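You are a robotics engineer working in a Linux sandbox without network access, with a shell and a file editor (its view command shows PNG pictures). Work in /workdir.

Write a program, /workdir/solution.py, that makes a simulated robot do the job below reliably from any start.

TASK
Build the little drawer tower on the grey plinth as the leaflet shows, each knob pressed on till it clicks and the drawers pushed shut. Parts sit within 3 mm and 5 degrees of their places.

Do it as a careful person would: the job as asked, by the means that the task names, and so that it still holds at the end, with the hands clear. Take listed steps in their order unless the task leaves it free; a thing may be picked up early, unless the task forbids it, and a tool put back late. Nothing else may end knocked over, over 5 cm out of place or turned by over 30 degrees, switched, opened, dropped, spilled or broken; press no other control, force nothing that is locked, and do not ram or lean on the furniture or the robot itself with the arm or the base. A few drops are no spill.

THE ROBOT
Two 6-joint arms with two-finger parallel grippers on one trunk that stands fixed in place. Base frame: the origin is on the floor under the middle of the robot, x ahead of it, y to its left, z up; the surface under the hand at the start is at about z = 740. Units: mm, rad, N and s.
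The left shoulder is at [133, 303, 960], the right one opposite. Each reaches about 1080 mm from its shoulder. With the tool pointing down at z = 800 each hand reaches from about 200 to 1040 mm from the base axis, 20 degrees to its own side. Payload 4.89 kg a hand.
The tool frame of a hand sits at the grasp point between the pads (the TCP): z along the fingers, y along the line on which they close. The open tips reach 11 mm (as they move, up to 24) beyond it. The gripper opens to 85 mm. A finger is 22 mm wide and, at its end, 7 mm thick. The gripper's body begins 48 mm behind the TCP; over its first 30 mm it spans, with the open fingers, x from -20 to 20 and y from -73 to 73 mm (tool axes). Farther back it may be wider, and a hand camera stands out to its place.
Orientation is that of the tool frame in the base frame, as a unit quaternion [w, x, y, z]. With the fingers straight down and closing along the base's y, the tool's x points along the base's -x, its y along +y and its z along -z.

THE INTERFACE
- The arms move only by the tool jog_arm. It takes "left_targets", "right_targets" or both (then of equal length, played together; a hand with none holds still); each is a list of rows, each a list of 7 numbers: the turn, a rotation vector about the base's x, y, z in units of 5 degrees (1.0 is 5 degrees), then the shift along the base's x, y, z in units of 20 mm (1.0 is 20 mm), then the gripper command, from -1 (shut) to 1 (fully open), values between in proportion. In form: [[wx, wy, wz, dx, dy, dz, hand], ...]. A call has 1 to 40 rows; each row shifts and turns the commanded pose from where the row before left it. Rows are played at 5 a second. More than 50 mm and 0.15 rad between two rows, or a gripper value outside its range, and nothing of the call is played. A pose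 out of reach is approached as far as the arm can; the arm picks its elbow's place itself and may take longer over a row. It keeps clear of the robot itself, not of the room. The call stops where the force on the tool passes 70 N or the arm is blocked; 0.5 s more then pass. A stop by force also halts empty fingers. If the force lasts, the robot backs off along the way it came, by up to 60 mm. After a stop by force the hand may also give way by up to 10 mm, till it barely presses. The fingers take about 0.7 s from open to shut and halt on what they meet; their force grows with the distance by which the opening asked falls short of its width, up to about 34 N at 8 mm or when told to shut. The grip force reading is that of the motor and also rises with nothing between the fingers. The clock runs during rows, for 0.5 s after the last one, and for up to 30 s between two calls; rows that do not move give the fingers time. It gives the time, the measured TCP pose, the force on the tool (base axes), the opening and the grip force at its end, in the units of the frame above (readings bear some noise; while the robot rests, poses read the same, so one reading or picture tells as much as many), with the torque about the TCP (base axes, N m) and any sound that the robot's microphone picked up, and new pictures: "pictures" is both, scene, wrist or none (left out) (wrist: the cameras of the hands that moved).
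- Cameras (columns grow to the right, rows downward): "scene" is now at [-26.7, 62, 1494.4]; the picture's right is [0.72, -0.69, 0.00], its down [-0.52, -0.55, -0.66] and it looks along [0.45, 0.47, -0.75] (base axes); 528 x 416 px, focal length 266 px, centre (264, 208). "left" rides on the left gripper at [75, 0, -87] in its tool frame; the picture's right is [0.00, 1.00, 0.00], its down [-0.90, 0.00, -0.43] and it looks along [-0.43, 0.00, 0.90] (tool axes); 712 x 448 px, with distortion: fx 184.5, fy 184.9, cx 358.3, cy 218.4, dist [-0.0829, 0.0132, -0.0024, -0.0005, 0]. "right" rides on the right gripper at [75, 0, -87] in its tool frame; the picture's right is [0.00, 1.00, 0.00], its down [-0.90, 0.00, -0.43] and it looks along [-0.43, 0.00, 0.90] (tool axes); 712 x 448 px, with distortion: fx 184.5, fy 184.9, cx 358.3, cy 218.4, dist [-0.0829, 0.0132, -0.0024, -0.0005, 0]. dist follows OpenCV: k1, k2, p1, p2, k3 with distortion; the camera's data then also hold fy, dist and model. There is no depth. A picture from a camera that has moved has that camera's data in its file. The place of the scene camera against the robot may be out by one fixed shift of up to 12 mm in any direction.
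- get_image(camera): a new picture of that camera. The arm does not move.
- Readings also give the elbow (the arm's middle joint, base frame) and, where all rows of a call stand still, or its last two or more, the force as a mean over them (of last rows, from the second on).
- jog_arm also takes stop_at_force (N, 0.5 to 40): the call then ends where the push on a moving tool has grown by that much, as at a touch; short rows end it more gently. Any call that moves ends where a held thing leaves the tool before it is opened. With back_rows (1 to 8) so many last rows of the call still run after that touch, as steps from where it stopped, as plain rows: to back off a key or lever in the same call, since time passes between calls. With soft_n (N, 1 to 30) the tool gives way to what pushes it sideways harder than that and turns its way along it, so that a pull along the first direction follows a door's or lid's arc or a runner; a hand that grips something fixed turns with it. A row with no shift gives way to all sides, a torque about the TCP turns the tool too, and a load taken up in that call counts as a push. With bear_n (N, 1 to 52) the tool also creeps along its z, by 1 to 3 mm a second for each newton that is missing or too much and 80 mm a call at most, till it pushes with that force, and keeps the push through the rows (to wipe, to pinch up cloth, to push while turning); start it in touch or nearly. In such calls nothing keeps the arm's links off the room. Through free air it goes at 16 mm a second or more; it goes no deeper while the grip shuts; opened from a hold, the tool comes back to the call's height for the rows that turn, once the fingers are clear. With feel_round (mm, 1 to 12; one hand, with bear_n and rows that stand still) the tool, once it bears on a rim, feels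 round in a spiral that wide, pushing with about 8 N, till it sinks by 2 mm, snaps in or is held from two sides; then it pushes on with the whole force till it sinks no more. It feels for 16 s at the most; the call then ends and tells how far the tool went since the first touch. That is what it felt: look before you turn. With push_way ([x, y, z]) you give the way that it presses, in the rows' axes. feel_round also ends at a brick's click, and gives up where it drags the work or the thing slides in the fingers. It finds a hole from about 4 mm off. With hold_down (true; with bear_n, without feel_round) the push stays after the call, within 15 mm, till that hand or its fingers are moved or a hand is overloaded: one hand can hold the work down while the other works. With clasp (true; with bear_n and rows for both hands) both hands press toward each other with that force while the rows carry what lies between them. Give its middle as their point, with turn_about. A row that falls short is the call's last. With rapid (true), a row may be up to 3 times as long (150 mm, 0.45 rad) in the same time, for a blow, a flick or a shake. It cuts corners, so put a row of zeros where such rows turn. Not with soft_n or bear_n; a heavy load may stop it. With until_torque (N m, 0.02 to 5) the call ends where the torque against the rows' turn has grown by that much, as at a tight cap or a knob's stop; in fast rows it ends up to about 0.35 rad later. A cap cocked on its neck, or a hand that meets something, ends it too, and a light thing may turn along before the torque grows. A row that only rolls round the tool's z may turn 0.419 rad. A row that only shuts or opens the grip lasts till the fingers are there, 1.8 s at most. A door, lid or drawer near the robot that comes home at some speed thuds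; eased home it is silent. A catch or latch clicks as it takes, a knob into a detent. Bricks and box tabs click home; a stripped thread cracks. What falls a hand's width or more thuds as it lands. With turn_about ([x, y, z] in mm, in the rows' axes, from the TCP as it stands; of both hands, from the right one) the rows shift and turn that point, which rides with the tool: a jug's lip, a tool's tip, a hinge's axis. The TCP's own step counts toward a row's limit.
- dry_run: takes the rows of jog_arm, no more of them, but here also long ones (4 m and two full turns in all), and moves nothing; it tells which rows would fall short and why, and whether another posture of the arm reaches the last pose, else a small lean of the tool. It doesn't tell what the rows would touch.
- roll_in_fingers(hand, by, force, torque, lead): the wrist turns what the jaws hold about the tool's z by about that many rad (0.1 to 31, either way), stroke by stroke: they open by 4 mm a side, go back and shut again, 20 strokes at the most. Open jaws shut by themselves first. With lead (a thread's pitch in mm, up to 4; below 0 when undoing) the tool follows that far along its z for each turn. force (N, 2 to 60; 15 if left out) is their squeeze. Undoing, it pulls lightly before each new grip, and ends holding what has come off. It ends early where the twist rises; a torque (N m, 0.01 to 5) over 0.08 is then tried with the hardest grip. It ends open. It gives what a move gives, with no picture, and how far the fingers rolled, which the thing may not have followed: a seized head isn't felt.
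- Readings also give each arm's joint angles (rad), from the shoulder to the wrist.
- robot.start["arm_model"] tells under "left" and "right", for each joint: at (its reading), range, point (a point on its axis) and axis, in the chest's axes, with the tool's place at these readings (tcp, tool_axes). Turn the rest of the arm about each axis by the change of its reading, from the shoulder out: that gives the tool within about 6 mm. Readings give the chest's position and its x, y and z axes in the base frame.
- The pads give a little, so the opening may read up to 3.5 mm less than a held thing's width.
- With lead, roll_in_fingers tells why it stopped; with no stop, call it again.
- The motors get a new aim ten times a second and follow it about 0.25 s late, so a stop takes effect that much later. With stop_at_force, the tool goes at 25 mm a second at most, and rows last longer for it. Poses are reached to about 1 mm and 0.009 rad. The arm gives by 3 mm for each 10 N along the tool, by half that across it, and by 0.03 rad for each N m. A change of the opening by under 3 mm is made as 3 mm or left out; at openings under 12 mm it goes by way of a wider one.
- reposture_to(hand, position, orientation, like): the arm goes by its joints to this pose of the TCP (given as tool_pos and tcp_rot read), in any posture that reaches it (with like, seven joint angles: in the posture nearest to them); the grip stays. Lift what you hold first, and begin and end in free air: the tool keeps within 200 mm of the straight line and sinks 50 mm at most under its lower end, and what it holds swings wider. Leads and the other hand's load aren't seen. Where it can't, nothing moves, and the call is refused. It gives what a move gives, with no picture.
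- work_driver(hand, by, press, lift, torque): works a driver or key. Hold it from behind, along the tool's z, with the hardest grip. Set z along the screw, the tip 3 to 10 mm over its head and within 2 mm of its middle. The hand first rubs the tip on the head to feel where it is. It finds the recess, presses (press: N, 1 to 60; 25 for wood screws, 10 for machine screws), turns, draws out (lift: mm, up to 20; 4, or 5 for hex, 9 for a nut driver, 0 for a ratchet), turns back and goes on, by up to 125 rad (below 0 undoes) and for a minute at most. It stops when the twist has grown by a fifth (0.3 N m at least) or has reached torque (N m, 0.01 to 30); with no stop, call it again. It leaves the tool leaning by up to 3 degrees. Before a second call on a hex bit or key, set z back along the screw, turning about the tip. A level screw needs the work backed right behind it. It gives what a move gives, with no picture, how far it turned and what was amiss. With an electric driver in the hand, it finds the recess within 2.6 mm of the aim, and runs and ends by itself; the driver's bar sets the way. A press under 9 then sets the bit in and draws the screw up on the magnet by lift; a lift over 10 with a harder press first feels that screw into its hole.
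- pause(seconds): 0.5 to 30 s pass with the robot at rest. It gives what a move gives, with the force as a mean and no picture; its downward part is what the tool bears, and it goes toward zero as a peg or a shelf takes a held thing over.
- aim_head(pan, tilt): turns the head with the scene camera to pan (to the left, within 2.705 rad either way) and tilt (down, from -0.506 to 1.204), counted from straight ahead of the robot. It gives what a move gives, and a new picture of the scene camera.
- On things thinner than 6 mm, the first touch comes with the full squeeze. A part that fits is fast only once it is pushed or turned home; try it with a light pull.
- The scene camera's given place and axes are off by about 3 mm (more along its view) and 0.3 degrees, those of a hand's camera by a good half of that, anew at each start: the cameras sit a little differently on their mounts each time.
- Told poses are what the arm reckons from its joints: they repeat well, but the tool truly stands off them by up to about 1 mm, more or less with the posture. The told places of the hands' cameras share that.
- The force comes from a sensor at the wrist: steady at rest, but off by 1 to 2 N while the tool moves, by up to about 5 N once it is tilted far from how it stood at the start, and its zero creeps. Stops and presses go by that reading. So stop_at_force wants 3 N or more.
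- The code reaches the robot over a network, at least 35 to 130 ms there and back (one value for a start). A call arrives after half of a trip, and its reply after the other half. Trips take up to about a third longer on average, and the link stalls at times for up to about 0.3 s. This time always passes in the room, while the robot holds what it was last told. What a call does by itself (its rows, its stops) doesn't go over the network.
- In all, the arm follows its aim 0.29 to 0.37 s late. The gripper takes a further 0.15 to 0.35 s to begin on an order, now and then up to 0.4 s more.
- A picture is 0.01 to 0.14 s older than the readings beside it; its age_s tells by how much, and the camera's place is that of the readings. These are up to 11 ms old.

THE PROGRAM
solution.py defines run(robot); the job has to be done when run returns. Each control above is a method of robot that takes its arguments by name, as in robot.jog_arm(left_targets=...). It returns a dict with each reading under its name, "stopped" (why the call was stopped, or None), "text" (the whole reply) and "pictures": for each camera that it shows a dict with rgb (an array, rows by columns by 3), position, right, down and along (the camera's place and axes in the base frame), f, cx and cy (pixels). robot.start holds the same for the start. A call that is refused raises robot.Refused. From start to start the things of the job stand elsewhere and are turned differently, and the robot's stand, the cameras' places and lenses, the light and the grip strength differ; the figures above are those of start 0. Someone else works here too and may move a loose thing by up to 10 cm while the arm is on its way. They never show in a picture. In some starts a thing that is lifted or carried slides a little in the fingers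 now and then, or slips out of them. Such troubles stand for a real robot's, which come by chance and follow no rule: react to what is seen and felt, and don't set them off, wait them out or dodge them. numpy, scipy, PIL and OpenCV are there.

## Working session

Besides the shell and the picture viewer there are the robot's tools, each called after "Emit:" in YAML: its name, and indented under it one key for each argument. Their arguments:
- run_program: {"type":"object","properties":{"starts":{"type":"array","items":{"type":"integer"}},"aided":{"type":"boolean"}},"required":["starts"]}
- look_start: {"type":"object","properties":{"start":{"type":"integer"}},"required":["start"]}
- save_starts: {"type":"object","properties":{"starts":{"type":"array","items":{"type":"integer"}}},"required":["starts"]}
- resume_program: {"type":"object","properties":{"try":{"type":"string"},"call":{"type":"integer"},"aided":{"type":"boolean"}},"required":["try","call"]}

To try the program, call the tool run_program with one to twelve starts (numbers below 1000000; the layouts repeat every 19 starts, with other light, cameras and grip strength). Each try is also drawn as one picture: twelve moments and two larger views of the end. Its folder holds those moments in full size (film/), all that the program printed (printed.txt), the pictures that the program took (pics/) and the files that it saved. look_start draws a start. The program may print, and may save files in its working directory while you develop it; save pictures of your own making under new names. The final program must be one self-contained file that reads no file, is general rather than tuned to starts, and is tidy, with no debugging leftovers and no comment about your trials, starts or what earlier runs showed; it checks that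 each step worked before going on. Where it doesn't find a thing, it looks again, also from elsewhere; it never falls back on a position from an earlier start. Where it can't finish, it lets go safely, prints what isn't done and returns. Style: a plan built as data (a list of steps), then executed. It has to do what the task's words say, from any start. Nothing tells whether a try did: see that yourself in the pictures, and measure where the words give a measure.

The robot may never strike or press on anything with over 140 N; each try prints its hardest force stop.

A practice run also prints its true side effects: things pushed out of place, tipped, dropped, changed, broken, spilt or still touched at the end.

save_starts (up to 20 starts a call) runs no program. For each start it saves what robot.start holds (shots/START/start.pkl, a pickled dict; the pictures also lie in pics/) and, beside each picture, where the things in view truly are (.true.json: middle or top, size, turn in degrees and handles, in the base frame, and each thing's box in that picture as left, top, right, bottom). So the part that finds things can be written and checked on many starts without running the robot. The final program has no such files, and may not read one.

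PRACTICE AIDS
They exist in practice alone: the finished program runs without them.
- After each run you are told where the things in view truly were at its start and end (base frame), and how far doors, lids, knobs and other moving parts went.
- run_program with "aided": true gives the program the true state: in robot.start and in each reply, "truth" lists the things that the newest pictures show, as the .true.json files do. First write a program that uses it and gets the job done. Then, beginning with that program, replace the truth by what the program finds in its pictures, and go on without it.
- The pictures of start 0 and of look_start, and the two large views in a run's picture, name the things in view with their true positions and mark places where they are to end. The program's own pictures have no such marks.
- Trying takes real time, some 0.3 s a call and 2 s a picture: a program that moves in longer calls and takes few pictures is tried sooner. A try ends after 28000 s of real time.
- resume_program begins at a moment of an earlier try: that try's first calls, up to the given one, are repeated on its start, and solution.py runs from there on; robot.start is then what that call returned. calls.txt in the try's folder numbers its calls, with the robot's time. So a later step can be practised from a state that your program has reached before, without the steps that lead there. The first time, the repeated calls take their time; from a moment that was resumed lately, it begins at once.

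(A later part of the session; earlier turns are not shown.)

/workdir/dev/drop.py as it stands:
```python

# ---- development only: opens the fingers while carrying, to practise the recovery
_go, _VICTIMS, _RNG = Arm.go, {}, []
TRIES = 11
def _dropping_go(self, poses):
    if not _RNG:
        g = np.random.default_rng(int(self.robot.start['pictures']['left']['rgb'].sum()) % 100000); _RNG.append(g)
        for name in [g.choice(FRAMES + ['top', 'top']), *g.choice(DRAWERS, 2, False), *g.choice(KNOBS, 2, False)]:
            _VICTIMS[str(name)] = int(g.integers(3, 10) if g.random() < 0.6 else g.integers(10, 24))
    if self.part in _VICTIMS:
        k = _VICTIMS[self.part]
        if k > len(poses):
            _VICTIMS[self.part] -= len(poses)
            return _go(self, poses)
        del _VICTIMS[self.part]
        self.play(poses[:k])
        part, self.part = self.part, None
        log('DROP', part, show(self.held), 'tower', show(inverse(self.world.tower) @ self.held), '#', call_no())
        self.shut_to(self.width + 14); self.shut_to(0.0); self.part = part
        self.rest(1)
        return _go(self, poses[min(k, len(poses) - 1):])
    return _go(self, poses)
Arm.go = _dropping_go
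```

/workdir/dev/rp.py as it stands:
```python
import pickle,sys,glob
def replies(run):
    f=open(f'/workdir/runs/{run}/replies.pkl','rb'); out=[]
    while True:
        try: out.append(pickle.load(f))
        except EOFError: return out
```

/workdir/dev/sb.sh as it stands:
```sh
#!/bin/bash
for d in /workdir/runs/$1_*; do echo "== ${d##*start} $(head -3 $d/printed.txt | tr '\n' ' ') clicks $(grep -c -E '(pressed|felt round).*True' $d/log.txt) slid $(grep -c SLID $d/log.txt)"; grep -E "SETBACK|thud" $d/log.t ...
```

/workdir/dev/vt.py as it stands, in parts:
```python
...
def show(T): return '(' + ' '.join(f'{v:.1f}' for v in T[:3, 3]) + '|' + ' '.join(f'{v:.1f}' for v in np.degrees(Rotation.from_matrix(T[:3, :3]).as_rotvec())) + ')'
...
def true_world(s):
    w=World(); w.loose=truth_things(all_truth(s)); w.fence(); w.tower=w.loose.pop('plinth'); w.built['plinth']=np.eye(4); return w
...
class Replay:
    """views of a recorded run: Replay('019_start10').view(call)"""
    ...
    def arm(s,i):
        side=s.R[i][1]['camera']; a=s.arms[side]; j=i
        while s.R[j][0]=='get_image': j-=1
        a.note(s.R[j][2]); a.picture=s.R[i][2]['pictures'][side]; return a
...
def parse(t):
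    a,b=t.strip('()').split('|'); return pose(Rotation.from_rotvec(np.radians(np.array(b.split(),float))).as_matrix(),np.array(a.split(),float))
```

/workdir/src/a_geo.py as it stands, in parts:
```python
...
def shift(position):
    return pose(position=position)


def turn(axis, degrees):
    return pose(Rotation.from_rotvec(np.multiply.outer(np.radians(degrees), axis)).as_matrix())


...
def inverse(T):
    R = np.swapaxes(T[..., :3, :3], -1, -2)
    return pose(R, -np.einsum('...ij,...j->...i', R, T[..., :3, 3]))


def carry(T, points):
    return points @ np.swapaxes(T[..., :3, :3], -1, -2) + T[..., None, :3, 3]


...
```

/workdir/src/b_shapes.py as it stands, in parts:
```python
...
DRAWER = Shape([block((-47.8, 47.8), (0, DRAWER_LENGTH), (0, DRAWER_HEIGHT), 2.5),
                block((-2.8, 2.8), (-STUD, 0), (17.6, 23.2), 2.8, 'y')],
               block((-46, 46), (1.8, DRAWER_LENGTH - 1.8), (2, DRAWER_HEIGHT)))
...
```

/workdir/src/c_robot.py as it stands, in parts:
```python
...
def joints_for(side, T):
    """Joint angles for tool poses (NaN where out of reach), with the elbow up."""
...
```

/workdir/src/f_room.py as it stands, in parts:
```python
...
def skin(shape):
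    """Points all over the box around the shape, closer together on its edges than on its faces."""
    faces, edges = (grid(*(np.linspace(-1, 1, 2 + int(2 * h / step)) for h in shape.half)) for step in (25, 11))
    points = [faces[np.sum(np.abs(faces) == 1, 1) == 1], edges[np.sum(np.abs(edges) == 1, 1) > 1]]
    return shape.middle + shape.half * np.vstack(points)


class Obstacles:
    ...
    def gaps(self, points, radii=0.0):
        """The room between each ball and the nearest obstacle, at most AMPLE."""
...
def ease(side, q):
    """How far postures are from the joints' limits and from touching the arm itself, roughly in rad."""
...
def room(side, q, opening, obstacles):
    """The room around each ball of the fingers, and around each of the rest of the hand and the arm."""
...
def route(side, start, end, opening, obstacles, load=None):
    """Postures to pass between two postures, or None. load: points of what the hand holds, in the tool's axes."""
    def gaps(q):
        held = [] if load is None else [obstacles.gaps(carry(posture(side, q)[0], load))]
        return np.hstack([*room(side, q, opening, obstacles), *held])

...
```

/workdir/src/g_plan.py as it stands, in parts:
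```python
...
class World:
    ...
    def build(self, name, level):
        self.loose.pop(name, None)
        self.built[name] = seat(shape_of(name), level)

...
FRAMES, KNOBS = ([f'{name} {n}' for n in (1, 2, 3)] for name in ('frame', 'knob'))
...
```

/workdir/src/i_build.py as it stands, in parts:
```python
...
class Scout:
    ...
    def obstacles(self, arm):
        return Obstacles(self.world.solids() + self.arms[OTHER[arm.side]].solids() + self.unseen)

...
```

Emit:
run_program:
  starts: [1,2,3,4,6,7]
  aided: true

```text
start 1: the program ran to its end; ended at 2070 s after 794 calls; force stops 0; side effects: none; picture: runs/035_start1/film.png
truly, at the start (base frame, mm): grey plinth middle [533.0, 166.0, 748.0], turned 139.0 degrees; tower frame middle [434.0, 372.0, 770.0], turned -91.0 degrees; little pink drawer middle [440.0, -15.0, 803.0], turned -90.0 degrees; tower frame middle [436.0, 524.0, 770.0], turned -91.0 degrees; little teal drawer middle [525.0, -15.0, 803.0], turned -90.0 degrees; tower frame middle [586.0, 370.0, 770.0], turned -91.0 degrees; little purple drawer middle [355.0, -15.0, 803.0], turned -90.0 degrees; tower top middle [588.0, 522.0, 757.0], turned -91.0 degrees; drawer knob middle [370.0, -120.0, 752.0], turned 90.0 degrees; drawer knob middle [533.0, -102.0, 752.0], turned -23.0 degrees; drawer knob middle [494.0, -174.0, 750.0], turned -33.0 degrees; drawer tray middle [440.0, -55.0, 745.0], turned -90.0 degrees; frame tray middle [511.0, 447.0, 745.0], turned -91.0 degrees; leaflet middle [886.0, 99.0, 873.0], turned -101.0 degrees
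truly, at the end (base frame, mm): grey plinth middle [504.0, 125.0, 748.0], turned 146.0 degrees; tower frame middle [503.0, 124.0, 822.0], turned 146.0 degrees; little pink drawer middle [506.0, 128.0, 773.0], turned 146.0 degrees; tower frame middle [503.0, 124.0, 868.0], turned 146.0 degrees; little teal drawer middle [506.0, 127.0, 819.0], turned -34.0 degrees; tower frame middle [504.0, 125.0, 776.0], turned 146.0 degrees; little purple drawer middle [504.0, 127.0, 865.0], turned 146.0 degrees; tower top middle [503.0, 124.0, 901.0], turned 146.0 degrees; drawer knob middle [541.0, 181.0, 773.0], turned 146.0 degrees; drawer knob middle [403.0, 103.0, 750.0], turned 108.0 degrees; drawer knob middle [539.0, 180.0, 865.0], turned 146.0 degrees
Not done: press on the knob 2, as the knob 2 did not go into its place.
Not done: push shut the teal drawer, as the teal drawer is not shut.

start 2: the program ran to its end; ended at 578 s after 225 calls; force stops 0; side effects: tw purple on the floor; tw pink is still touched; picture: runs/035_start2/film.png
truly, at the start (base frame, mm): grey plinth middle [779.0, 71.0, 748.0], turned -135.0 degrees; tower frame middle [862.0, 306.0, 770.0], turned -140.0 degrees; little pink drawer middle [604.0, 24.0, 803.0], turned -133.0 degrees; tower frame middle [978.0, 405.0, 770.0], turned -140.0 degrees; little teal drawer middle [716.0, -172.0, 799.0], turned -103.0 degrees; tower frame middle [961.0, 191.0, 770.0], turned -140.0 degrees; little purple drawer middle [543.0, 82.0, 803.0], turned -133.0 degrees; tower top middle [1076.0, 289.0, 757.0], turned -140.0 degrees; drawer knob middle [481.0, -4.0, 752.0], turned 47.0 degrees; drawer knob middle [580.0, -141.0, 752.0], turned 73.0 degrees; drawer knob middle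 [607.0, -71.0, 752.0], turned 124.0 degrees; drawer tray middle [577.0, -5.0, 745.0], turned -133.0 degrees
truly, at the end (base frame, mm): grey plinth middle [778.0, 72.0, 748.0], turned -147.0 degrees; tower frame middle [778.0, 71.0, 776.0], turned -147.0 degrees; little pink drawer middle [577.0, 109.0, 841.0], turned -177.0 degrees; tower frame middle [778.0, 71.0, 868.0], turned -147.0 degrees; little teal drawer middle [776.0, 74.0, 819.0], turned -147.0 degrees; tower frame middle [778.0, 71.0, 822.0], turned -147.0 degrees; little purple drawer middle [411.0, 286.0, 20.0], turned 108.0 degrees; tower top middle [778.0, 72.0, 901.0], turned -147.0 degrees; drawer tray middle [577.0, -6.0, 745.0], turned -133.0 degrees; frame tray middle [969.0, 298.0, 745.0], turned -140.0 degrees
Not done: slide in the pink drawer, as there is no free way for the left hand.
Not done: push shut the pink drawer, as an earlier step failed.
Not done: slide in the purple drawer, as an earlier step failed.
Not done: push shut the purple drawer, as an earlier step failed.
Not done: press on the knob 1, as an earlier step failed.
Not done: press on the knob 2, as an earlier step failed.
Not done: press on the knob 3, as an earlier step failed.
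Not done: push shut the teal drawer, as an earlier step failed.
Not done: push shut the pink drawer, as an earlier step failed.
Not done: push shut the purple drawer, as an earlier step failed.
The hands are clear but not drawn back, as there is no free way for the left hand.

start 3: the program ran to its end; ended at 2793 s after 719 calls; force stops 0; side effects: tw purple on the floor; picture: runs/035_start3/film.png
truly, at the start (base frame, mm): grey plinth middle [857.0, 15.0, 748.0], turned -23.0 degrees; tower frame middle [886.0, 300.0, 770.0], turned -135.0 degrees; little pink drawer middle [653.0, -35.0, 803.0], turned -132.0 degrees; tower frame middle [994.0, 408.0, 770.0], turned -135.0 degrees; little teal drawer middle [696.0, -106.0, 803.0], turned 51.0 degrees; tower frame middle [994.0, 193.0, 770.0], turned -135.0 degrees; little purple drawer middle [590.0, 22.0, 803.0], turned -132.0 degrees; tower top middle [1101.0, 300.0, 757.0], turned -135.0 degrees; drawer knob middle [530.0, -65.0, 752.0], turned 48.0 degrees; drawer knob middle [554.0, -101.0, 752.0], turned -68.0 degrees; drawer knob middle [622.0, -183.0, 752.0], turned 29.0 degrees; drawer tray middle [626.0, -64.0, 745.0], turned -132.0 degrees
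truly, at the end (base frame, mm): grey plinth middle [859.0, 15.0, 748.0], turned -47.0 degrees; tower frame middle [859.0, 15.0, 776.0], turned -47.0 degrees; little pink drawer middle [579.0, -15.0, 768.0], turned -154.0 degrees; tower frame middle [859.0, 16.0, 868.0], turned -47.0 degrees; little teal drawer middle [857.0, 13.0, 819.0], turned -47.0 degrees; tower frame middle [859.0, 16.0, 822.0], turned -47.0 degrees; little purple drawer middle [403.0, 318.0, 20.0], turned 126.0 degrees; tower top middle [859.0, 15.0, 901.0], turned 133.0 degrees; drawer knob middle [530.0, -65.0, 752.0], turned 47.0 degrees; drawer knob middle [811.0, -30.0, 819.0], turned 133.0 degrees; drawer knob middle [622.0, -183.0, 752.0], turned 29.0 degrees
Not done: slide in the pink drawer, as there is no free way for the right hand.
Not done: push shut the pink drawer, as an earlier step failed.
Not done: slide in the purple drawer, as the purple drawer is not to be seen.
Not done: push shut the purple drawer, as an earlier step failed.
Not done: press on the knob 1, as an earlier step failed.
Not done: press on the knob 3, as an earlier step failed.
Not done: push shut the pink drawer, as an earlier step failed.
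Not done: push shut the purple drawer, as an earlier step failed.

start 4: the program ran to its end; ended at 1289 s after 304 calls; force stops 0; side effects: none; picture: runs/035_start4/film.png
truly, at the start (base frame, mm): grey plinth middle [479.0, 545.0, 748.0], turned 61.0 degrees; tower frame middle [443.0, 743.0, 770.0], turned -90.0 degrees; little pink drawer middle [490.0, 342.0, 803.0], turned -78.0 degrees; tower frame middle [443.0, 895.0, 770.0], turned -90.0 degrees; little teal drawer middle [573.0, 361.0, 803.0], turned -78.0 degrees; tower frame middle [595.0, 743.0, 770.0], turned -90.0 degrees; little purple drawer middle [407.0, 324.0, 803.0], turned -78.0 degrees; tower top middle [595.0, 895.0, 757.0], turned -90.0 degrees; drawer knob middle [444.0, 225.0, 752.0], turned 102.0 degrees; drawer knob middle [507.0, 263.0, 752.0], turned -62.0 degrees; drawer knob middle [539.0, 217.0, 752.0], turned 82.0 degrees; frame tray middle [519.0, 819.0, 745.0], turned -90.0 degrees; drawer tray middle [499.0, 303.0, 745.0], turned -78.0 degrees
truly, at the end (base frame, mm): grey plinth middle [478.0, 506.0, 748.0], turned 38.0 degrees; tower frame middle [457.0, 547.0, 805.0], turned -128.0 degrees; little pink drawer middle [490.0, 342.0, 803.0], turned -78.0 degrees; tower frame middle [443.0, 895.0, 770.0], turned -90.0 degrees; little teal drawer middle [573.0, 361.0, 803.0], turned -78.0 degrees; tower frame middle [478.0, 505.0, 776.0], turned -142.0 degrees; little purple drawer middle [407.0, 324.0, 803.0], turned -78.0 degrees; tower top middle [595.0, 895.0, 757.0], turned -90.0 degrees
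Not done: stack the frame 3, as the frame 3 is not to be seen.
Not done: stack the frame 1, as an earlier step failed.
Not done: stack the top, as an earlier step failed.
Not done: slide in the teal drawer, as an earlier step failed.
Not done: push shut the teal drawer, as an earlier step failed.
Not done: slide in the pink drawer, as an earlier step failed.
Not done: push shut the pink drawer, as an earlier step failed.
Not done: slide in the purple drawer, as an earlier step failed.
Not done: push shut the purple drawer, as an earlier step failed.
Not done: press on the knob 1, as an earlier step failed.
Not done: press on the knob 2, as an earlier step failed.
Not done: press on the knob 3, as an earlier step failed.
Not done: push shut the teal drawer, as an earlier step failed.
Not done: push shut the pink drawer, as an earlier step failed.
Not done: push shut the purple drawer, as an earlier step failed.

start 6: the program ran to its end; ended at 2173 s after 574 calls; force stops 0; side effects: tw teal on the floor; picture: runs/035_start6/film.png
truly, at the start (base frame, mm): grey plinth middle [789.0, 158.0, 748.0], turned -84.0 degrees; tower frame middle [911.0, 333.0, 770.0], turned -135.0 degrees; little pink drawer middle [654.0, 32.0, 803.0], turned -135.0 degrees; tower frame middle [1019.0, 440.0, 770.0], turned -135.0 degrees; little teal drawer middle [714.0, -28.0, 803.0], turned -135.0 degrees; tower frame middle [1018.0, 225.0, 770.0], turned -135.0 degrees; little purple drawer middle [594.0, 92.0, 803.0], turned -135.0 degrees; tower top middle [1126.0, 333.0, 757.0], turned -135.0 degrees; drawer knob middle [530.0, 7.0, 752.0], turned 45.0 degrees; drawer knob middle [518.0, -78.0, 748.0], turned 49.0 degrees; drawer knob middle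 [566.0, -51.0, 752.0], turned -119.0 degrees; drawer tray middle [626.0, 3.0, 745.0], turned -135.0 degrees; leaflet middle [968.0, -172.0, 873.0], turned -120.0 degrees
truly, at the end (base frame, mm): grey plinth middle [792.0, 196.0, 748.0], turned -108.0 degrees; tower frame middle [792.0, 197.0, 776.0], turned -108.0 degrees; little pink drawer middle [789.0, 198.0, 773.0], turned -108.0 degrees; tower frame middle [793.0, 196.0, 868.0], turned -108.0 degrees; tower frame middle [793.0, 196.0, 822.0], turned -108.0 degrees; little purple drawer middle [789.0, 198.0, 865.0], turned -108.0 degrees; tower top middle [792.0, 197.0, 901.0], turned -108.0 degrees; drawer knob middle [730.0, 218.0, 865.0], turned 72.0 degrees; drawer knob middle [729.0, 218.0, 773.0], turned 72.0 degrees
Not done: slide in the teal drawer, as the teal drawer is not to be seen.
Not done: push shut the teal drawer, as an earlier step failed.
Not done: press on the knob 2, as an earlier step failed.
Not done: push shut the teal drawer, as an earlier step failed.

start 7: the program ran to its end; ended at 1310 s after 354 calls; force stops 0; side effects: none; picture: runs/035_start7/film.png
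truly, at the start (base frame, mm): grey plinth middle [830.0, 126.0, 748.0], turned 129.0 degrees; tower frame middle [861.0, 344.0, 770.0], turned -137.0 degrees; little pink drawer middle [662.0, 1.0, 803.0], turned -135.0 degrees; tower frame middle [971.0, 449.0, 770.0], turned -137.0 degrees; little teal drawer middle [711.0, -85.0, 803.0], turned -117.0 degrees; tower frame middle [965.0, 234.0, 770.0], turned -137.0 degrees; little purple drawer middle [602.0, 61.0, 803.0], turned -135.0 degrees; tower top middle [1076.0, 338.0, 757.0], turned -137.0 degrees; drawer knob middle [539.0, -24.0, 752.0], turned 45.0 degrees; drawer knob middle [559.0, -60.0, 752.0], turned 104.0 degrees; drawer knob middle [469.0, -110.0, 748.0], turned 122.0 degrees; drawer tray middle [634.0, -28.0, 745.0], turned -135.0 degrees; leaflet middle [903.0, -185.0, 873.0], turned -138.0 degrees
truly, at the end (base frame, mm): grey plinth middle [830.0, 127.0, 748.0], turned 151.0 degrees; tower frame middle [830.0, 127.0, 822.0], turned -29.0 degrees; little pink drawer middle [662.0, 1.0, 803.0], turned -135.0 degrees; tower frame middle [830.0, 127.0, 868.0], turned -29.0 degrees; little teal drawer middle [711.0, -85.0, 803.0], turned -117.0 degrees; tower frame middle [831.0, 127.0, 776.0], turned -29.0 degrees; little purple drawer middle [602.0, 61.0, 803.0], turned -135.0 degrees; tower top middle [919.0, 193.0, 811.0], turned 171.0 degrees
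Not done: stack the top, as the top is not to be seen.
Not done: slide in the teal drawer, as an earlier step failed.
Not done: push shut the teal drawer, as an earlier step failed.
Not done: slide in the pink drawer, as an earlier step failed.
Not done: push shut the pink drawer, as an earlier step failed.
Not done: slide in the purple drawer, as an earlier step failed.
Not done: push shut the purple drawer, as an earlier step failed.
Not done: press on the knob 1, as an earlier step failed.
Not done: press on the knob 2, as an earlier step failed.
Not done: press on the knob 3, as an earlier step failed.
Not done: push shut the teal drawer, as an earlier step failed.
Not done: push shut the pink drawer, as an earlier step failed.
Not done: push shut the purple drawer, as an earlier step failed.
```

```bash
cd /workdir; for d in runs/035_*; do echo "== $d"; grep -E "^DROP|SETBACK|refound|stopover" $d/log.txt | sed 's/SETBACK [0-9]* /! /' | cut -c1-130 | uniq -c | cut -c6- | head -48; done
```

```text
== runs/035_start1
 1 DROP frame 1 (474.8 347.3 819.4|0.3 -0.3 -128.3) tower (161.3 -99.7 79.1|0.3 0.4 92.1) # 59
 1 ! the frame 1 slipped out of the fingers
 1   refound frame 1 (476.0 346.9 748.5|-1.7 -3.1 -128.5) [true off [ 0.1  0.2 -0. ] yaw 0.5]
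 1 DROP teal drawer (518.8 -2.6 925.6|-71.9 66.9 -76.4) tower (-96.6 140.7 185.4|-41.0 -94.8 91.9) # 131
 1 ! the teal drawer slipped out of the fingers
 1   refound teal drawer (564.0 -52.2 753.1|-12.4 10.0 107.2) [true off [ 6.7  2.5 -1.5] yaw 179.9]
 1   refound knob 2 NO
 3 ! the teal drawer is not shut
 1 DROP pink drawer (474.4 -9.1 915.0|-75.7 60.9 -99.9) tower (-60.0 151.2 174.9|-30.7 -83.9 75.0) # 211
 1 ! the pink drawer slipped out of the fingers
 1   refound knob 2 (531.7 -101.7 743.8|-0.6 4.5 -0.3) [true off [-0.6  0.4 -0.2] yaw 22.7]
 1   refound pink drawer (393.5 -41.7 742.5|2.5 1.3 -127.1) [true off [-1.1 -1.1 -1.2] yaw -0.2]
 1   stopover ('right', np.float64(3.4), '(461.2 -2.5 856.0|-52.4 90.7 -90.7)')
 1 DROP knob 1 (531.3 -39.4 891.8|-19.3 65.1 127.5) tower (-124.1 137.8 152.2|43.3 30.8 -2.1) # 299
 1 ! the knob 1 slipped out of the fingers
 1   refound knob 1 (464.2 -13.6 754.8|98.6 52.1 -90.5) [true off [-0.3 -0.1  0.1] yaw 95.0]
 1 DROP knob 2 (557.0 -90.0 806.0|-0.7 9.4 0.2) tower (-174.2 163.5 66.4|11.3 4.7 -141.8) # 345
 1 ! the knob 2 slipped out of the fingers
 1   refound knob 2 (520.1 -37.0 754.9|-103.3 41.3 100.7) [true off [ 0.3 -0.5  0.7] yaw -86.5]
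 1   stopover ('right', np.float64(4.6), '(632.4 20.6 750.2|-31.3 86.0 31.3)')
 2 ! the knob 2 did not go into its place
 1   stopover ('left', np.float64(3.6), '(439.0 -14.5 744.0|0.0 0.0 162.5)')
 1 ! the knob 2 is not in its place
 1   refound knob 2 (471.0 270.5 741.3|-5.3 -1.2 1.0) [true off [-0.2 -1.8  1.3] yaw -138.9]
 1 ! the knob 2 did not go into its place
 1 ! the knob 2 is not in its place
 1   refound knob 2 (511.1 258.1 747.6|76.3 29.1 -120.4) [true off [0.7 0.3 1. ] yaw 79.8]
 1   stopover ('left', np.float64(6.6), '(489.4 -14.7 754.2|-116.4 20.5 116.4)')
 1 ! the knob 2 did not go into its place
 1   stopover ('left', np.float64(4.7), '(676.5 102.5 750.2|-31.3 86.0 31.3)')
 2 ! the knob 2 did not go into its place
 1   stopover ('left', np.float64(4.8), '(678.9 100.3 750.2|-46.7 80.9 46.7)')
 2 ! the knob 2 did not go into its place
11 ! the teal drawer is not shut
 1 ! the purple drawer is not shut
== runs/035_start2
 1 ! the frame 2 is not where it was
 1   refound frame 2 (905.7 261.6 743.9|0.1 0.7 -137.7) [true off [0.7 0.3 0.4] yaw -0.7]
 1 DROP top (1051.9 237.9 853.0|0.3 -0.3 38.0) tower (-320.5 9.0 113.2|-0.6 -0.3 -174.8) # 104
 1 ! the top slipped out of the fingers
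 1   refound top (1050.0 234.7 746.2|-3.2 -1.6 37.0) [true off [ 0.4  0.3 -1.6] yaw -179.9]
 1   stopover ('right', np.float64(1.5), '(789.8 -72.4 852.0|-37.9 -104.1 104.1)')
 1 DROP teal drawer (736.3 -177.2 918.5|-78.1 52.3 -50.2) tower (165.7 190.3 178.8|-73.8 -62.6 64.6) # 142
 1 ! the teal drawer slipped out of the fingers
 1   refound teal drawer (626.7 -216.9 738.5|-0.4 -0.7 -69.6) [true off [-2.2 -1.3 -1.1] yaw 0.4]
 1 DROP pink drawer (574.3 92.7 954.0|-40.2 75.9 -89.8) tower (159.4 -130.8 212.7|-75.2 -14.8 33.3) # 187
 1 ! the pink drawer slipped out of the fingers
 1   refound pink drawer (573.3 161.7 755.2|1.3 8.1 -176.7) [true off [-0.1 -0.3 -0.3] yaw 0.1]
 1   refound purple drawer NO
31 ! there is no free way for the left hand
== runs/035_start3
 1 DROP frame 1 (878.3 286.6 813.8|4.5 3.2 -148.8) tower (87.6 -257.9 73.8|-3.1 2.9 54.3) # 40
 1 ! the frame 1 slipped out of the fingers
 1   refound frame 1 (880.1 286.8 748.0|-3.8 -1.7 -148.1) [true off [-0.8 -0.3  0.5] yaw -0.2]
 1 ! the top does not lie right in the fingers
 1   stopover ('left', np.float64(0.8), '(938.5 255.2 744.0|0.0 0.0 140.0)')
 1   stopover ('left', np.float64(1.7), '(757.6 126.7 852.0|-80.9 -46.7 46.7)')
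 1 ! the tower is not where it was
 1 DROP pink drawer (564.7 -55.9 990.9|-33.2 66.2 -73.5) tower (-150.7 -262.0 251.5|-53.1 44.7 -33.4) # 212
 1 ! the pink drawer slipped out of the fingers
 1   refound pink drawer (589.0 -54.4 747.1|4.1 1.0 17.4) [true off [ 1.9 -5.8  2.2] yaw -179.6]
 1   refound purple drawer NO
 1 ! the pink drawer lies the other way round
 1   stopover ('right', np.float64(3.9), '(785.7 195.0 852.0|-20.5 -116.4 116.4)')
 1 ! the pink drawer slipped out of the fingers
 1   refound purple drawer NO
 1   refound pink drawer (557.0 47.1 754.2|-1.3 6.3 -162.2) [true off [0.5 0.8 1.5] yaw -0.3]
 1   refound knob 1 (529.9 -65.9 744.6|-4.5 2.1 1.1) [true off [ 0.2 -0.3  0.5] yaw -46.0]
 1   stopover ('left', np.float64(3.9), '(718.8 139.3 852.0|-64.3 -76.6 76.6)')
 1 ! the fingers did not get hold of the pink drawer
 1   refound purple drawer NO
 1   refound pink drawer (591.8 -62.2 745.2|5.2 1.2 19.1) [true off [ 2.4 -5.6  2.3] yaw -179.9]
 1   refound knob 1 (529.3 -65.9 743.9|-5.1 3.8 1.3) [true off [-0.1 -0.1 -0.1] yaw -45.9]
 1 ! the pink drawer lies the other way round
 1   stopover ('left', np.float64(4.0), '(718.8 139.3 852.0|-64.3 -76.6 76.6)')
 1 ! the fingers did not get hold of the pink drawer
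 1   refound purple drawer NO
 1   refound pink drawer (552.9 34.7 749.0|-5.5 2.6 -159.0) [true off [-1.9 -0.7 -0.9] yaw 1.0]
 1   refound knob 1 (554.4 -101.5 743.8|-0.4 -0.4 0.7) [true off [ 0.4 -0.5 -0.2] yaw 68.7]
 1   refound knob 2 (528.3 -66.7 745.4|-5.1 3.8 1.9) [true off [-1.2 -1.   1.4] yaw -45.3]
 1   stopover ('left', np.float64(4.4), '(718.8 139.3 852.0|-64.3 -76.6 76.6)')
 1 ! the pink drawer slipped out of the fingers
 1   refound purple drawer NO
 1   refound pink drawer (596.0 -75.9 743.6|2.0 -0.3 19.8) [true off [ 1.2 -7.3 -2.3] yaw 179.8]
 1   refound knob 1 (528.7 -65.4 744.0|-1.1 6.5 0.1) [true off [-0.4 -0.2 -0. ] yaw -46.9]
 1   refound knob 2 NO
 1 ! the pink drawer lies the other way round
 1   stopover ('left', np.float64(5.4), '(718.8 139.3 852.0|-64.3 -76.6 76.6)')
 1 ! the pink drawer lies the other way round
 5 ! there is no free way for the right hand
 1   refound purple drawer NO
 1   refound knob 2 (554.5 -101.2 742.6|-0.2 -0.3 0.3) [true off [ 0.4 -0.2 -1.4] yaw 68.3]
 1 ! the purple drawer is not to be seen
 1   refound purple drawer NO
 1 ! the purple drawer is not to be seen
 1   refound purple drawer NO
 1 ! the purple drawer is not to be seen
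 1   refound purple drawer NO
 1   refound knob 1 (554.3 -101.2 743.4|-0.7 -0.7 1.9) [true off [ 0.2 -0.1 -0.6] yaw 69.9]
== runs/035_start4
 1 DROP frame 3 (470.0 566.0 827.5|0.4 -0.1 -142.2) tower (-31.6 -52.3 86.2|0.1 0.2 0.2) # 60
 1 ! the frame 3 slipped out of the fingers
 1   refound frame 3 NO
 1 ! the frame 3 is not to be seen
 1   refound frame 3 NO
 1 ! the frame 3 is not to be seen
 1   refound frame 3 NO
 1 ! the frame 3 is not to be seen
 1   refound frame 3 NO
 1 ! the frame 3 is not to be seen
 1   refound frame 3 NO
 1 ! the frame 3 is not to be seen
 1   refound frame 3 NO
 1 ! the frame 3 is not to be seen
 1   refound frame 3 NO
 1 ! the frame 3 is not to be seen
 1   refound frame 3 NO
 1 ! the frame 3 is not to be seen
 1   refound frame 3 NO
 1 ! the frame 3 is not to be seen
 1   refound frame 3 NO
 1 ! the frame 3 is not to be seen
== runs/035_start6
 1 DROP top (1056.1 281.1 867.4|1.4 0.7 55.1) tower (-164.0 229.0 127.5|0.3 2.3 163.4) # 96
 1 ! the top slipped out of the fingers
 1   refound top (1051.5 278.2 744.0|-0.4 -0.7 54.0) [true off [0.3 0.2 0.3] yaw -180.0]
 1 ! the top does not lie right in the fingers
 1   stopover ('left', np.float64(0.6), '(946.8 317.7 744.0|0.0 0.0 40.0)')
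 1 DROP teal drawer (729.0 231.5 1056.8|-1.7 40.9 -96.3) tower (-11.9 -65.1 316.9|-30.2 19.8 8.6) # 152
 1 ! the teal drawer slipped out of the fingers
 1   refound teal drawer NO
 1   refound pink drawer (639.5 47.0 857.0|-41.6 100.9 -101.4) [true off [-0.2  0.2  1.5] yaw -0.4]
 1 ! the teal drawer is not to be seen
 1   refound teal drawer NO
 1   refound pink drawer (639.5 46.7 856.7|-42.3 101.0 -101.0) [true off [-0.4  0.1  1.2] yaw 0.0]
 1   refound purple drawer (579.7 107.0 856.7|-42.1 100.6 -101.2) [true off [-0.   0.2  1.2] yaw 0.0]
 1 ! the teal drawer is not to be seen
 1   refound teal drawer NO
 1   refound pink drawer (639.6 46.4 857.1|-41.6 100.9 -101.1) [true off [-0.  -0.2  1.6] yaw -0.3]
 1   refound purple drawer (579.5 106.1 856.5|-41.8 100.8 -100.6) [true off [ 0.  -0.2  1. ] yaw 0.2]
 1 ! the teal drawer is not to be seen
 1   refound teal drawer NO
 1   refound pink drawer (639.9 46.5 857.0|-41.9 101.0 -101.1) [true off [ 0.1 -0.1  1.5] yaw -0.2]
 1 ! the teal drawer is not to be seen
 1   refound teal drawer NO
 1   refound purple drawer (579.7 106.5 856.5|-42.2 101.4 -100.6) [true off [-0.3  0.3  0.8] yaw -0.0]
 1 ! the teal drawer is not to be seen
 1   refound teal drawer NO
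 1   refound pink drawer (639.3 46.2 856.6|-42.2 100.6 -101.3) [true off [-0.5 -0.7  1.1] yaw -0.0]
 1   refound purple drawer (579.5 106.2 857.1|-42.3 101.2 -100.9) [true off [-0.6 -0.3  1.5] yaw -0.0]
 1 ! the teal drawer is not to be seen
 1   refound teal drawer NO
 1 ! the teal drawer is not to be seen
 1   refound teal drawer NO
 1   refound purple drawer (579.1 106.0 856.8|-42.0 100.9 -100.7) [true off [-0.6 -0.3  1.2] yaw 0.2]
 1 ! the teal drawer is not to be seen
 1   refound teal drawer NO
 1   refound pink drawer (639.7 46.2 856.6|-41.8 100.4 -101.2) [true off [ 0.3 -0.5  1.3] yaw 0.1]
 1   refound purple drawer (579.9 106.6 857.0|-41.7 100.5 -101.5) [true off [ 0.4 -0.3  1.6] yaw -0.2]
 1 ! the teal drawer is not to be seen
 1   refound teal drawer NO
 1 ! the teal drawer is not to be seen
 1 DROP purple drawer (595.4 104.0 929.1|-40.7 93.4 -104.1) tower (149.5 -153.6 189.1|-82.7 17.6 -20.0) # 439
 1 ! the purple drawer slipped out of the fingers
 1   refound teal drawer NO
 1   refound purple drawer (478.9 164.4 738.6|7.6 -10.1 -138.9) [true off [-0.4 -0.1  1.2] yaw -0.1]
 1   refound knob 1 (565.3 -50.4 742.7|3.3 0.6 -0.6) [true off [-0.6  0.2 -1.3] yaw 118.4]
 1   refound knob 3 (529.4 5.3 743.2|-7.8 3.7 0.3) [true off [-0.1 -0.6 -0.8] yaw -44.9]
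 1 DROP knob 3 (557.8 18.0 822.6|-10.9 6.5 70.4) tower (244.0 -162.4 82.6|-17.0 -7.5 178.5) # 528
 1 ! the knob 3 slipped out of the fingers
 1   refound knob 3 (602.4 -10.7 743.9|-1.7 0.4 -0.6) [true off [-0.6  0.5 -0.1] yaw -58.6]
== runs/035_start7
 1 ! the frame 1 did not go into its place
 1 DROP top (925.1 190.5 921.2|-0.1 -0.1 -13.0) tower (52.5 100.9 180.9|0.1 -0.0 15.4) # 106
 1 ! the top slipped out of the fingers
 1   refound top NO
 1 ! the top is not to be seen
 1   refound top NO
 1 ! the top is not to be seen
 1   refound top NO
 1 ! the top is not to be seen
 1   refound top (839.1 340.8 724.0|-0.5 0.2 133.3) [true off [-80.  147.9 -73.7] yaw -37.7]
 1   stopover None
 1 ! there is no way to bring the top to the tower
 1   refound top NO
 1 ! the top is not to be seen
 1   refound top (837.7 346.2 719.7|2.9 0.1 43.7) [true off [-81.  152.6 -78. ] yaw -127.4]
 1   stopover None
 1 ! there is no way to bring the top to the tower
 1   refound top NO
 1 ! the top is not to be seen
 1   refound top NO
 1 ! the top is not to be seen
 1   refound top NO
 1 ! the top is not to be seen
 1   refound top NO
 1 ! the top is not to be seen
```

```bash
cd /workdir && grep -A22 "^DROP pink" runs/035_start2/log.txt | cut -c1-170; echo ....; grep -B14 -m1 "no free way" runs/035_start3/log.txt | cut -c1-170; echo ....;  grep -A16 "^DROP teal" runs/035_start1/log.txt | cut -c1-170
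```

```text
DROP pink drawer (574.3 92.7 954.0|-40.2 75.9 -89.8) tower (159.4 -130.8 212.7|-75.2 -14.8 33.3) # 187
      #188  | heard: thud, thud
SETBACK 190 the pink drawer slipped out of the fingers
   find tower 0.56 0.55 (0.2 -0.4 -0.6|0.2 0.2 0.1) (-0.1 -0.2 -0.8|0.5 0.2 -0.1)
   still there? purple drawer 0.15 (-4.3 -2.2 -5.2|1.7 -0.3 0.6)
   still there? knob 1 0.67 (1.5 -1.3 2.2|0.2 -0.3 -0.0)
   still there? knob 2 0.67 (1.6 -1.0 1.2|0.4 -0.5 0.0)
   found pink drawer 0.68 [576. 101. 769.] [-0.02  0.08 -1.  ]
   hues ('pink drawer',) [-3.]
   found pink drawer 0.71 [576. 108. 771.] [ 0.02 -0.09 -1.  ]
   hues ('pink drawer',) [-3.]
   found pink drawer 0.71 [576. 108. 771.] [ 0.02 -0.09 -1.  ]
   hues ('pink drawer',) [-5.]
   found pink drawer 0.71 [576. 108. 771.] [ 0.02 -0.09 -1.  ]
   hues ('pink drawer',) [-5.]
  refound pink drawer (573.3 161.7 755.2|1.3 8.1 -176.7) [true off [-0.1 -0.3 -0.3] yaw 0.1]
  refound purple drawer NO
  take pink drawer left 1.19 grip (-46.9 20.9 47.7|-100.8 100.8 41.8) # 217
   sharpen pink drawer 0.71 38 change (-1.1 -1.5 -0.7|0.6 1.2 -0.7) [true off [-0.1  1.4 -0.3] yaw -0.7]
   width 2.8 at (0.4 -0.0 -0.2|-0.2 -0.1 -0.2)
   in hand pink drawer 0.63 [0.63, 0.64, 0.59] 34 off (-0.1 -0.3 0.2|0.0 0.0 -0.0) w 2.8
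   in hand pink drawer 0.59 [0.58, 0.61, 0.58] 39 off (-0.1 -0.1 -0.1|-0.1 0.0 -0.0) w 2.8
   vantage -0.34 [-110.   55.   45.   20.] # 225
....
  take pink drawer right 1.15 grip (46.9 20.9 47.7|-100.8 100.8 41.8) # 379
   sharpen pink drawer 0.57 43 change (1.9 2.1 0.5|0.2 1.1 -0.2) [true off [ 2.9 -4.6 -1.5] yaw 179.6]
SETBACK 381 the pink drawer lies the other way round
  stopover ('left', np.float64(5.4), '(718.8 139.3 852.0|-64.3 -76.6 76.6)')
  take pink drawer left 5.45 grip (0.0 -26.3 31.4|-100.8 100.8 41.8) # 382
   sharpen pink drawer 0.61 15 change (-0.3 2.3 1.7|-0.3 -0.5 -0.3) [true off [ 1.5 -0.3  0.2] yaw -0.7]
SETBACK 384 the pink drawer lies the other way round
  take pink drawer right 1.24 grip (46.9 20.9 47.7|-100.8 -100.8 -41.8) # 385
   sharpen pink drawer 0.67 58 change (-0.2 1.6 -0.9|-0.3 0.5 0.3) [true off [ 2.9 -5.4 -1.2] yaw 179.6]
   width 2.8 at (-0.6 0.2 -0.5|0.1 0.1 0.0)
   SLID 0.57 0.71 (0.1 -0.4 -1.5|-1.6 1.0 -0.7)
   in hand pink drawer 0.71 [0.59, 0.71, 0.56] 41 off (0.0 -0.0 0.0|0.0 -0.0 0.0) w 2.8
   in hand pink drawer 0.66 [0.66, 0.66, 0.66] 54 off (0.0 0.4 -0.3|0.2 -0.0 -0.1) w 2.8
   vantage -0.39 [  0. -55.  45.  20.] # 393
SETBACK 393 there is no free way for the right hand
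....
DROP teal drawer (518.8 -2.6 925.6|-71.9 66.9 -76.4) tower (-96.6 140.7 185.4|-41.0 -94.8 91.9) # 131
SETBACK 134 the teal drawer slipped out of the fingers
   find tower 0.49 0.49 (-1.1 1.5 -0.1|-0.2 -0.3 -1.3) (-1.1 1.5 -0.0|-0.2 -0.3 -1.3)
   still there? pink drawer 0.63 (-2.2 -0.1 -4.5|0.3 10.8 -0.1)
   still there? purple drawer 0.6 (0.2 -0.5 -0.2|1.1 -0.4 0.1)
   still there? knob 1 0.49 (0.3 1.1 -0.4|0.0 -0.1 -0.0)
   still there? knob 2 0.08 (-0.4 -0.6 1.9|-0.1 -0.0 0.3)
   still there? knob 3 0.58 (0.2 0.5 -0.5|0.2 0.2 1.1)
   found teal drawer 0.67 [504. -66. 773.] [-0.24 -0.04 -0.97]
   hues ('teal drawer',) [166.]
   found teal drawer 0.7 [506. -66. 773.] [-0.24 -0.03 -0.97]
   hues ('teal drawer',) [167.]
   found teal drawer 0.71 [506. -66. 773.] [-0.24 -0.03 -0.97]
   hues ('teal drawer',) [167.]
   found teal drawer 0.71 [513. -63. 774.] [ 0.24  0.01 -0.97]
   hues ('teal drawer',) [167.]
  refound teal drawer (564.0 -52.2 753.1|-12.4 10.0 107.2) [true off [ 6.7  2.5 -1.5] yaw 179.9]
```

View /workdir/runs/035_start2/film.png

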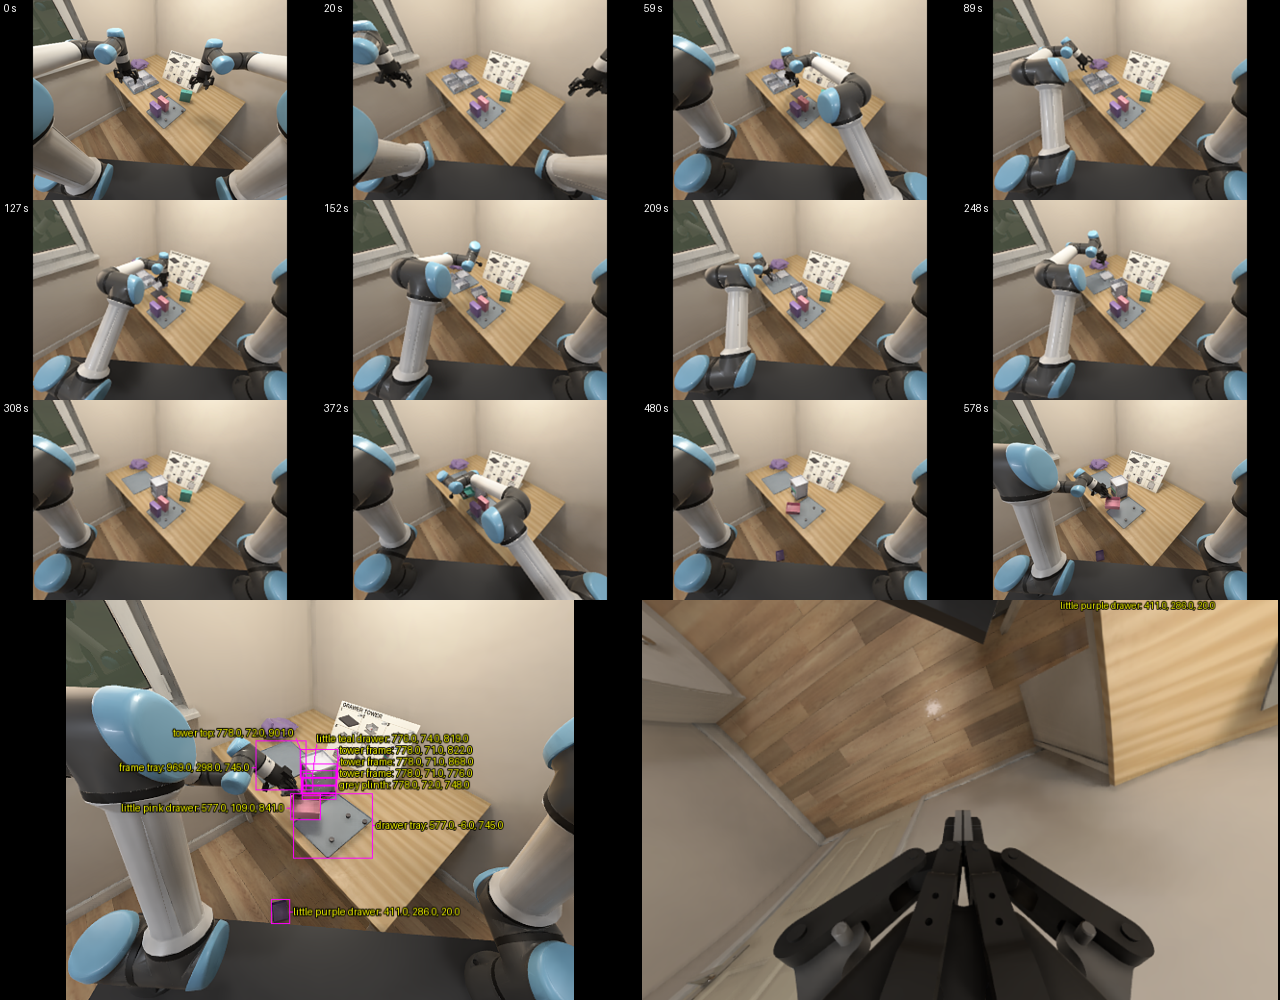

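```bash
cd /workdir && cat > dev/t52.py <<'EOF'
exec(open('/workdir/dev/vt.py').read())
rp=Replay('035_start2'); R=rp.R
w=true_world(2)
for n in FRAMES+['top','teal drawer','pink drawer']: w.loose.pop(n)
w.tower=shift((778,72,740))@turn(Z,-147)
for k,n in enumerate(FRAMES+['top']): w.build(n,k)
w.build('teal drawer',1)
a=rp.arm(225); print(show(a.pose),a.joints, ease('left',a.joints))
grip=parse('(-46.9 20.9 47.7|-100.8 100.8 41.8)')
load=carry(inverse(grip),skin(DRAWER))
ob=w.obstacles('left')
q=joints_for('left',a.pose); print(q,ease('left',q))
print([g.min() for g in room('left',q[None],3,ob)], ob.gaps(carry(a.pose,load)).min())
for dz in (20,40,80,120):
    T=shift(dz*Z)@a.pose; q2=joints_for('left',T); print(dz,ease('left',q2),[g.min() for g in room('left',q2[None],3,ob)], ob.gaps(carry(T,load)).min())
t=time.time(); print(route('left',q,w.parked['left'],3,ob,load),time.time()-t)
EOF
OMP_NUM_THREADS=1 python dev/t52.py
```

```text
(620.6 140.9 871.8|101.3 104.3 -34.9) [0.06 0.08 1.73 1.8  1.57 0.06] 0.6275392029726634
[-0.02  0.45  1.97  2.48  0.87 -1.54] 0.31626798014652246
[np.float32(27.254272), np.float32(33.759205)] -0.97003806
20 0.31626798014652246 [np.float32(35.22539), np.float32(40.0)] -0.71890867
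40 0.31626798014652246 [np.float32(40.0), np.float32(40.0)] -0.59061277
80 0.31626798014652246 [np.float32(40.0), np.float32(40.0)] 34.73621
120 0.31626798014652246 [np.float32(40.0), np.float32(40.0)] 40.0
None 5.742616891860962
```

```bash
cd /workdir; wc -l src/*.py; ls runs | tail -20; cat dev/mk.py; cat dev/t52.py
```

```text
    99 src/a_geo.py
   173 src/b_shapes.py
    71 src/c_robot.py
   278 src/d_vision.py
   191 src/e_finding.py
   164 src/f_room.py
   429 src/g_plan.py
   168 src/h_arm.py
   558 src/i_build.py
  2131 total
033_start218
033_start219
033_start220
033_start221
033_start222
033_start223
034_start224
034_start225
034_start226
034_start227
034_start228
034_start229
034_start230
034_start231
035_start1
035_start2
035_start3
035_start4
035_start6
035_start7
import glob,sys,re
src=''.join(open(f).read() for f in sorted(glob.glob('/workdir/src/*.py')))
if 'final' in sys.argv: src=''.join(l for l in src.splitlines(True) if '#DBG' not in l)
else: src+=open('/workdir/dev/dbg.py').read()
if 'drop' in sys.argv: src+=open('/workdir/dev/drop.py').read()
if 'soft' in sys.argv:   # development only: press too lightly in the grip, so that press_head has to finish
    for a,b in [("arm.feel(goal @ shift(-9 * Z) @ arm.grip, 18.0, 1.5)","arm.feel(goal @ shift(-9 * Z) @ arm.grip, 4.0, 1.0)"),
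                ("            if not world.clicked:\n                arm.rest(5, bear_n=22","            if False:\n                arm.rest(5, bear_n=22"),
                ("            if not world.clicked:\n                pressed = arm.target","            if False:\n                pressed = arm.target")]:
        assert src.count(a)==1,a
        src=src.replace(a,b)
open('/workdir/solution.py','w').write(src); compile(src,'s','exec'); print(len(src.splitlines()),'lines')
exec(open('/workdir/dev/vt.py').read())
rp=Replay('035_start2'); R=rp.R
w=true_world(2)
for n in FRAMES+['top','teal drawer','pink drawer']: w.loose.pop(n)
w.tower=shift((778,72,740))@turn(Z,-147)
for k,n in enumerate(FRAMES+['top']): w.build(n,k)
w.build('teal drawer',1)
a=rp.arm(225); print(show(a.pose),a.joints, ease('left',a.joints))
grip=parse('(-46.9 20.9 47.7|-100.8 100.8 41.8)')
load=carry(inverse(grip),skin(DRAWER))
ob=w.obstacles('left')
q=joints_for('left',a.pose); print(q,ease('left',q))
print([g.min() for g in room('left',q[None],3,ob)], ob.gaps(carry(a.pose,load)).min())
for dz in (20,40,80,120):
    T=shift(dz*Z)@a.pose; q2=joints_for('left',T); print(dz,ease('left',q2),[g.min() for g in room('left',q2[None],3,ob)], ob.gaps(carry(T,load)).min())
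t=time.time(); print(route('left',q,w.parked['left'],3,ob,load),time.time()-t)
```

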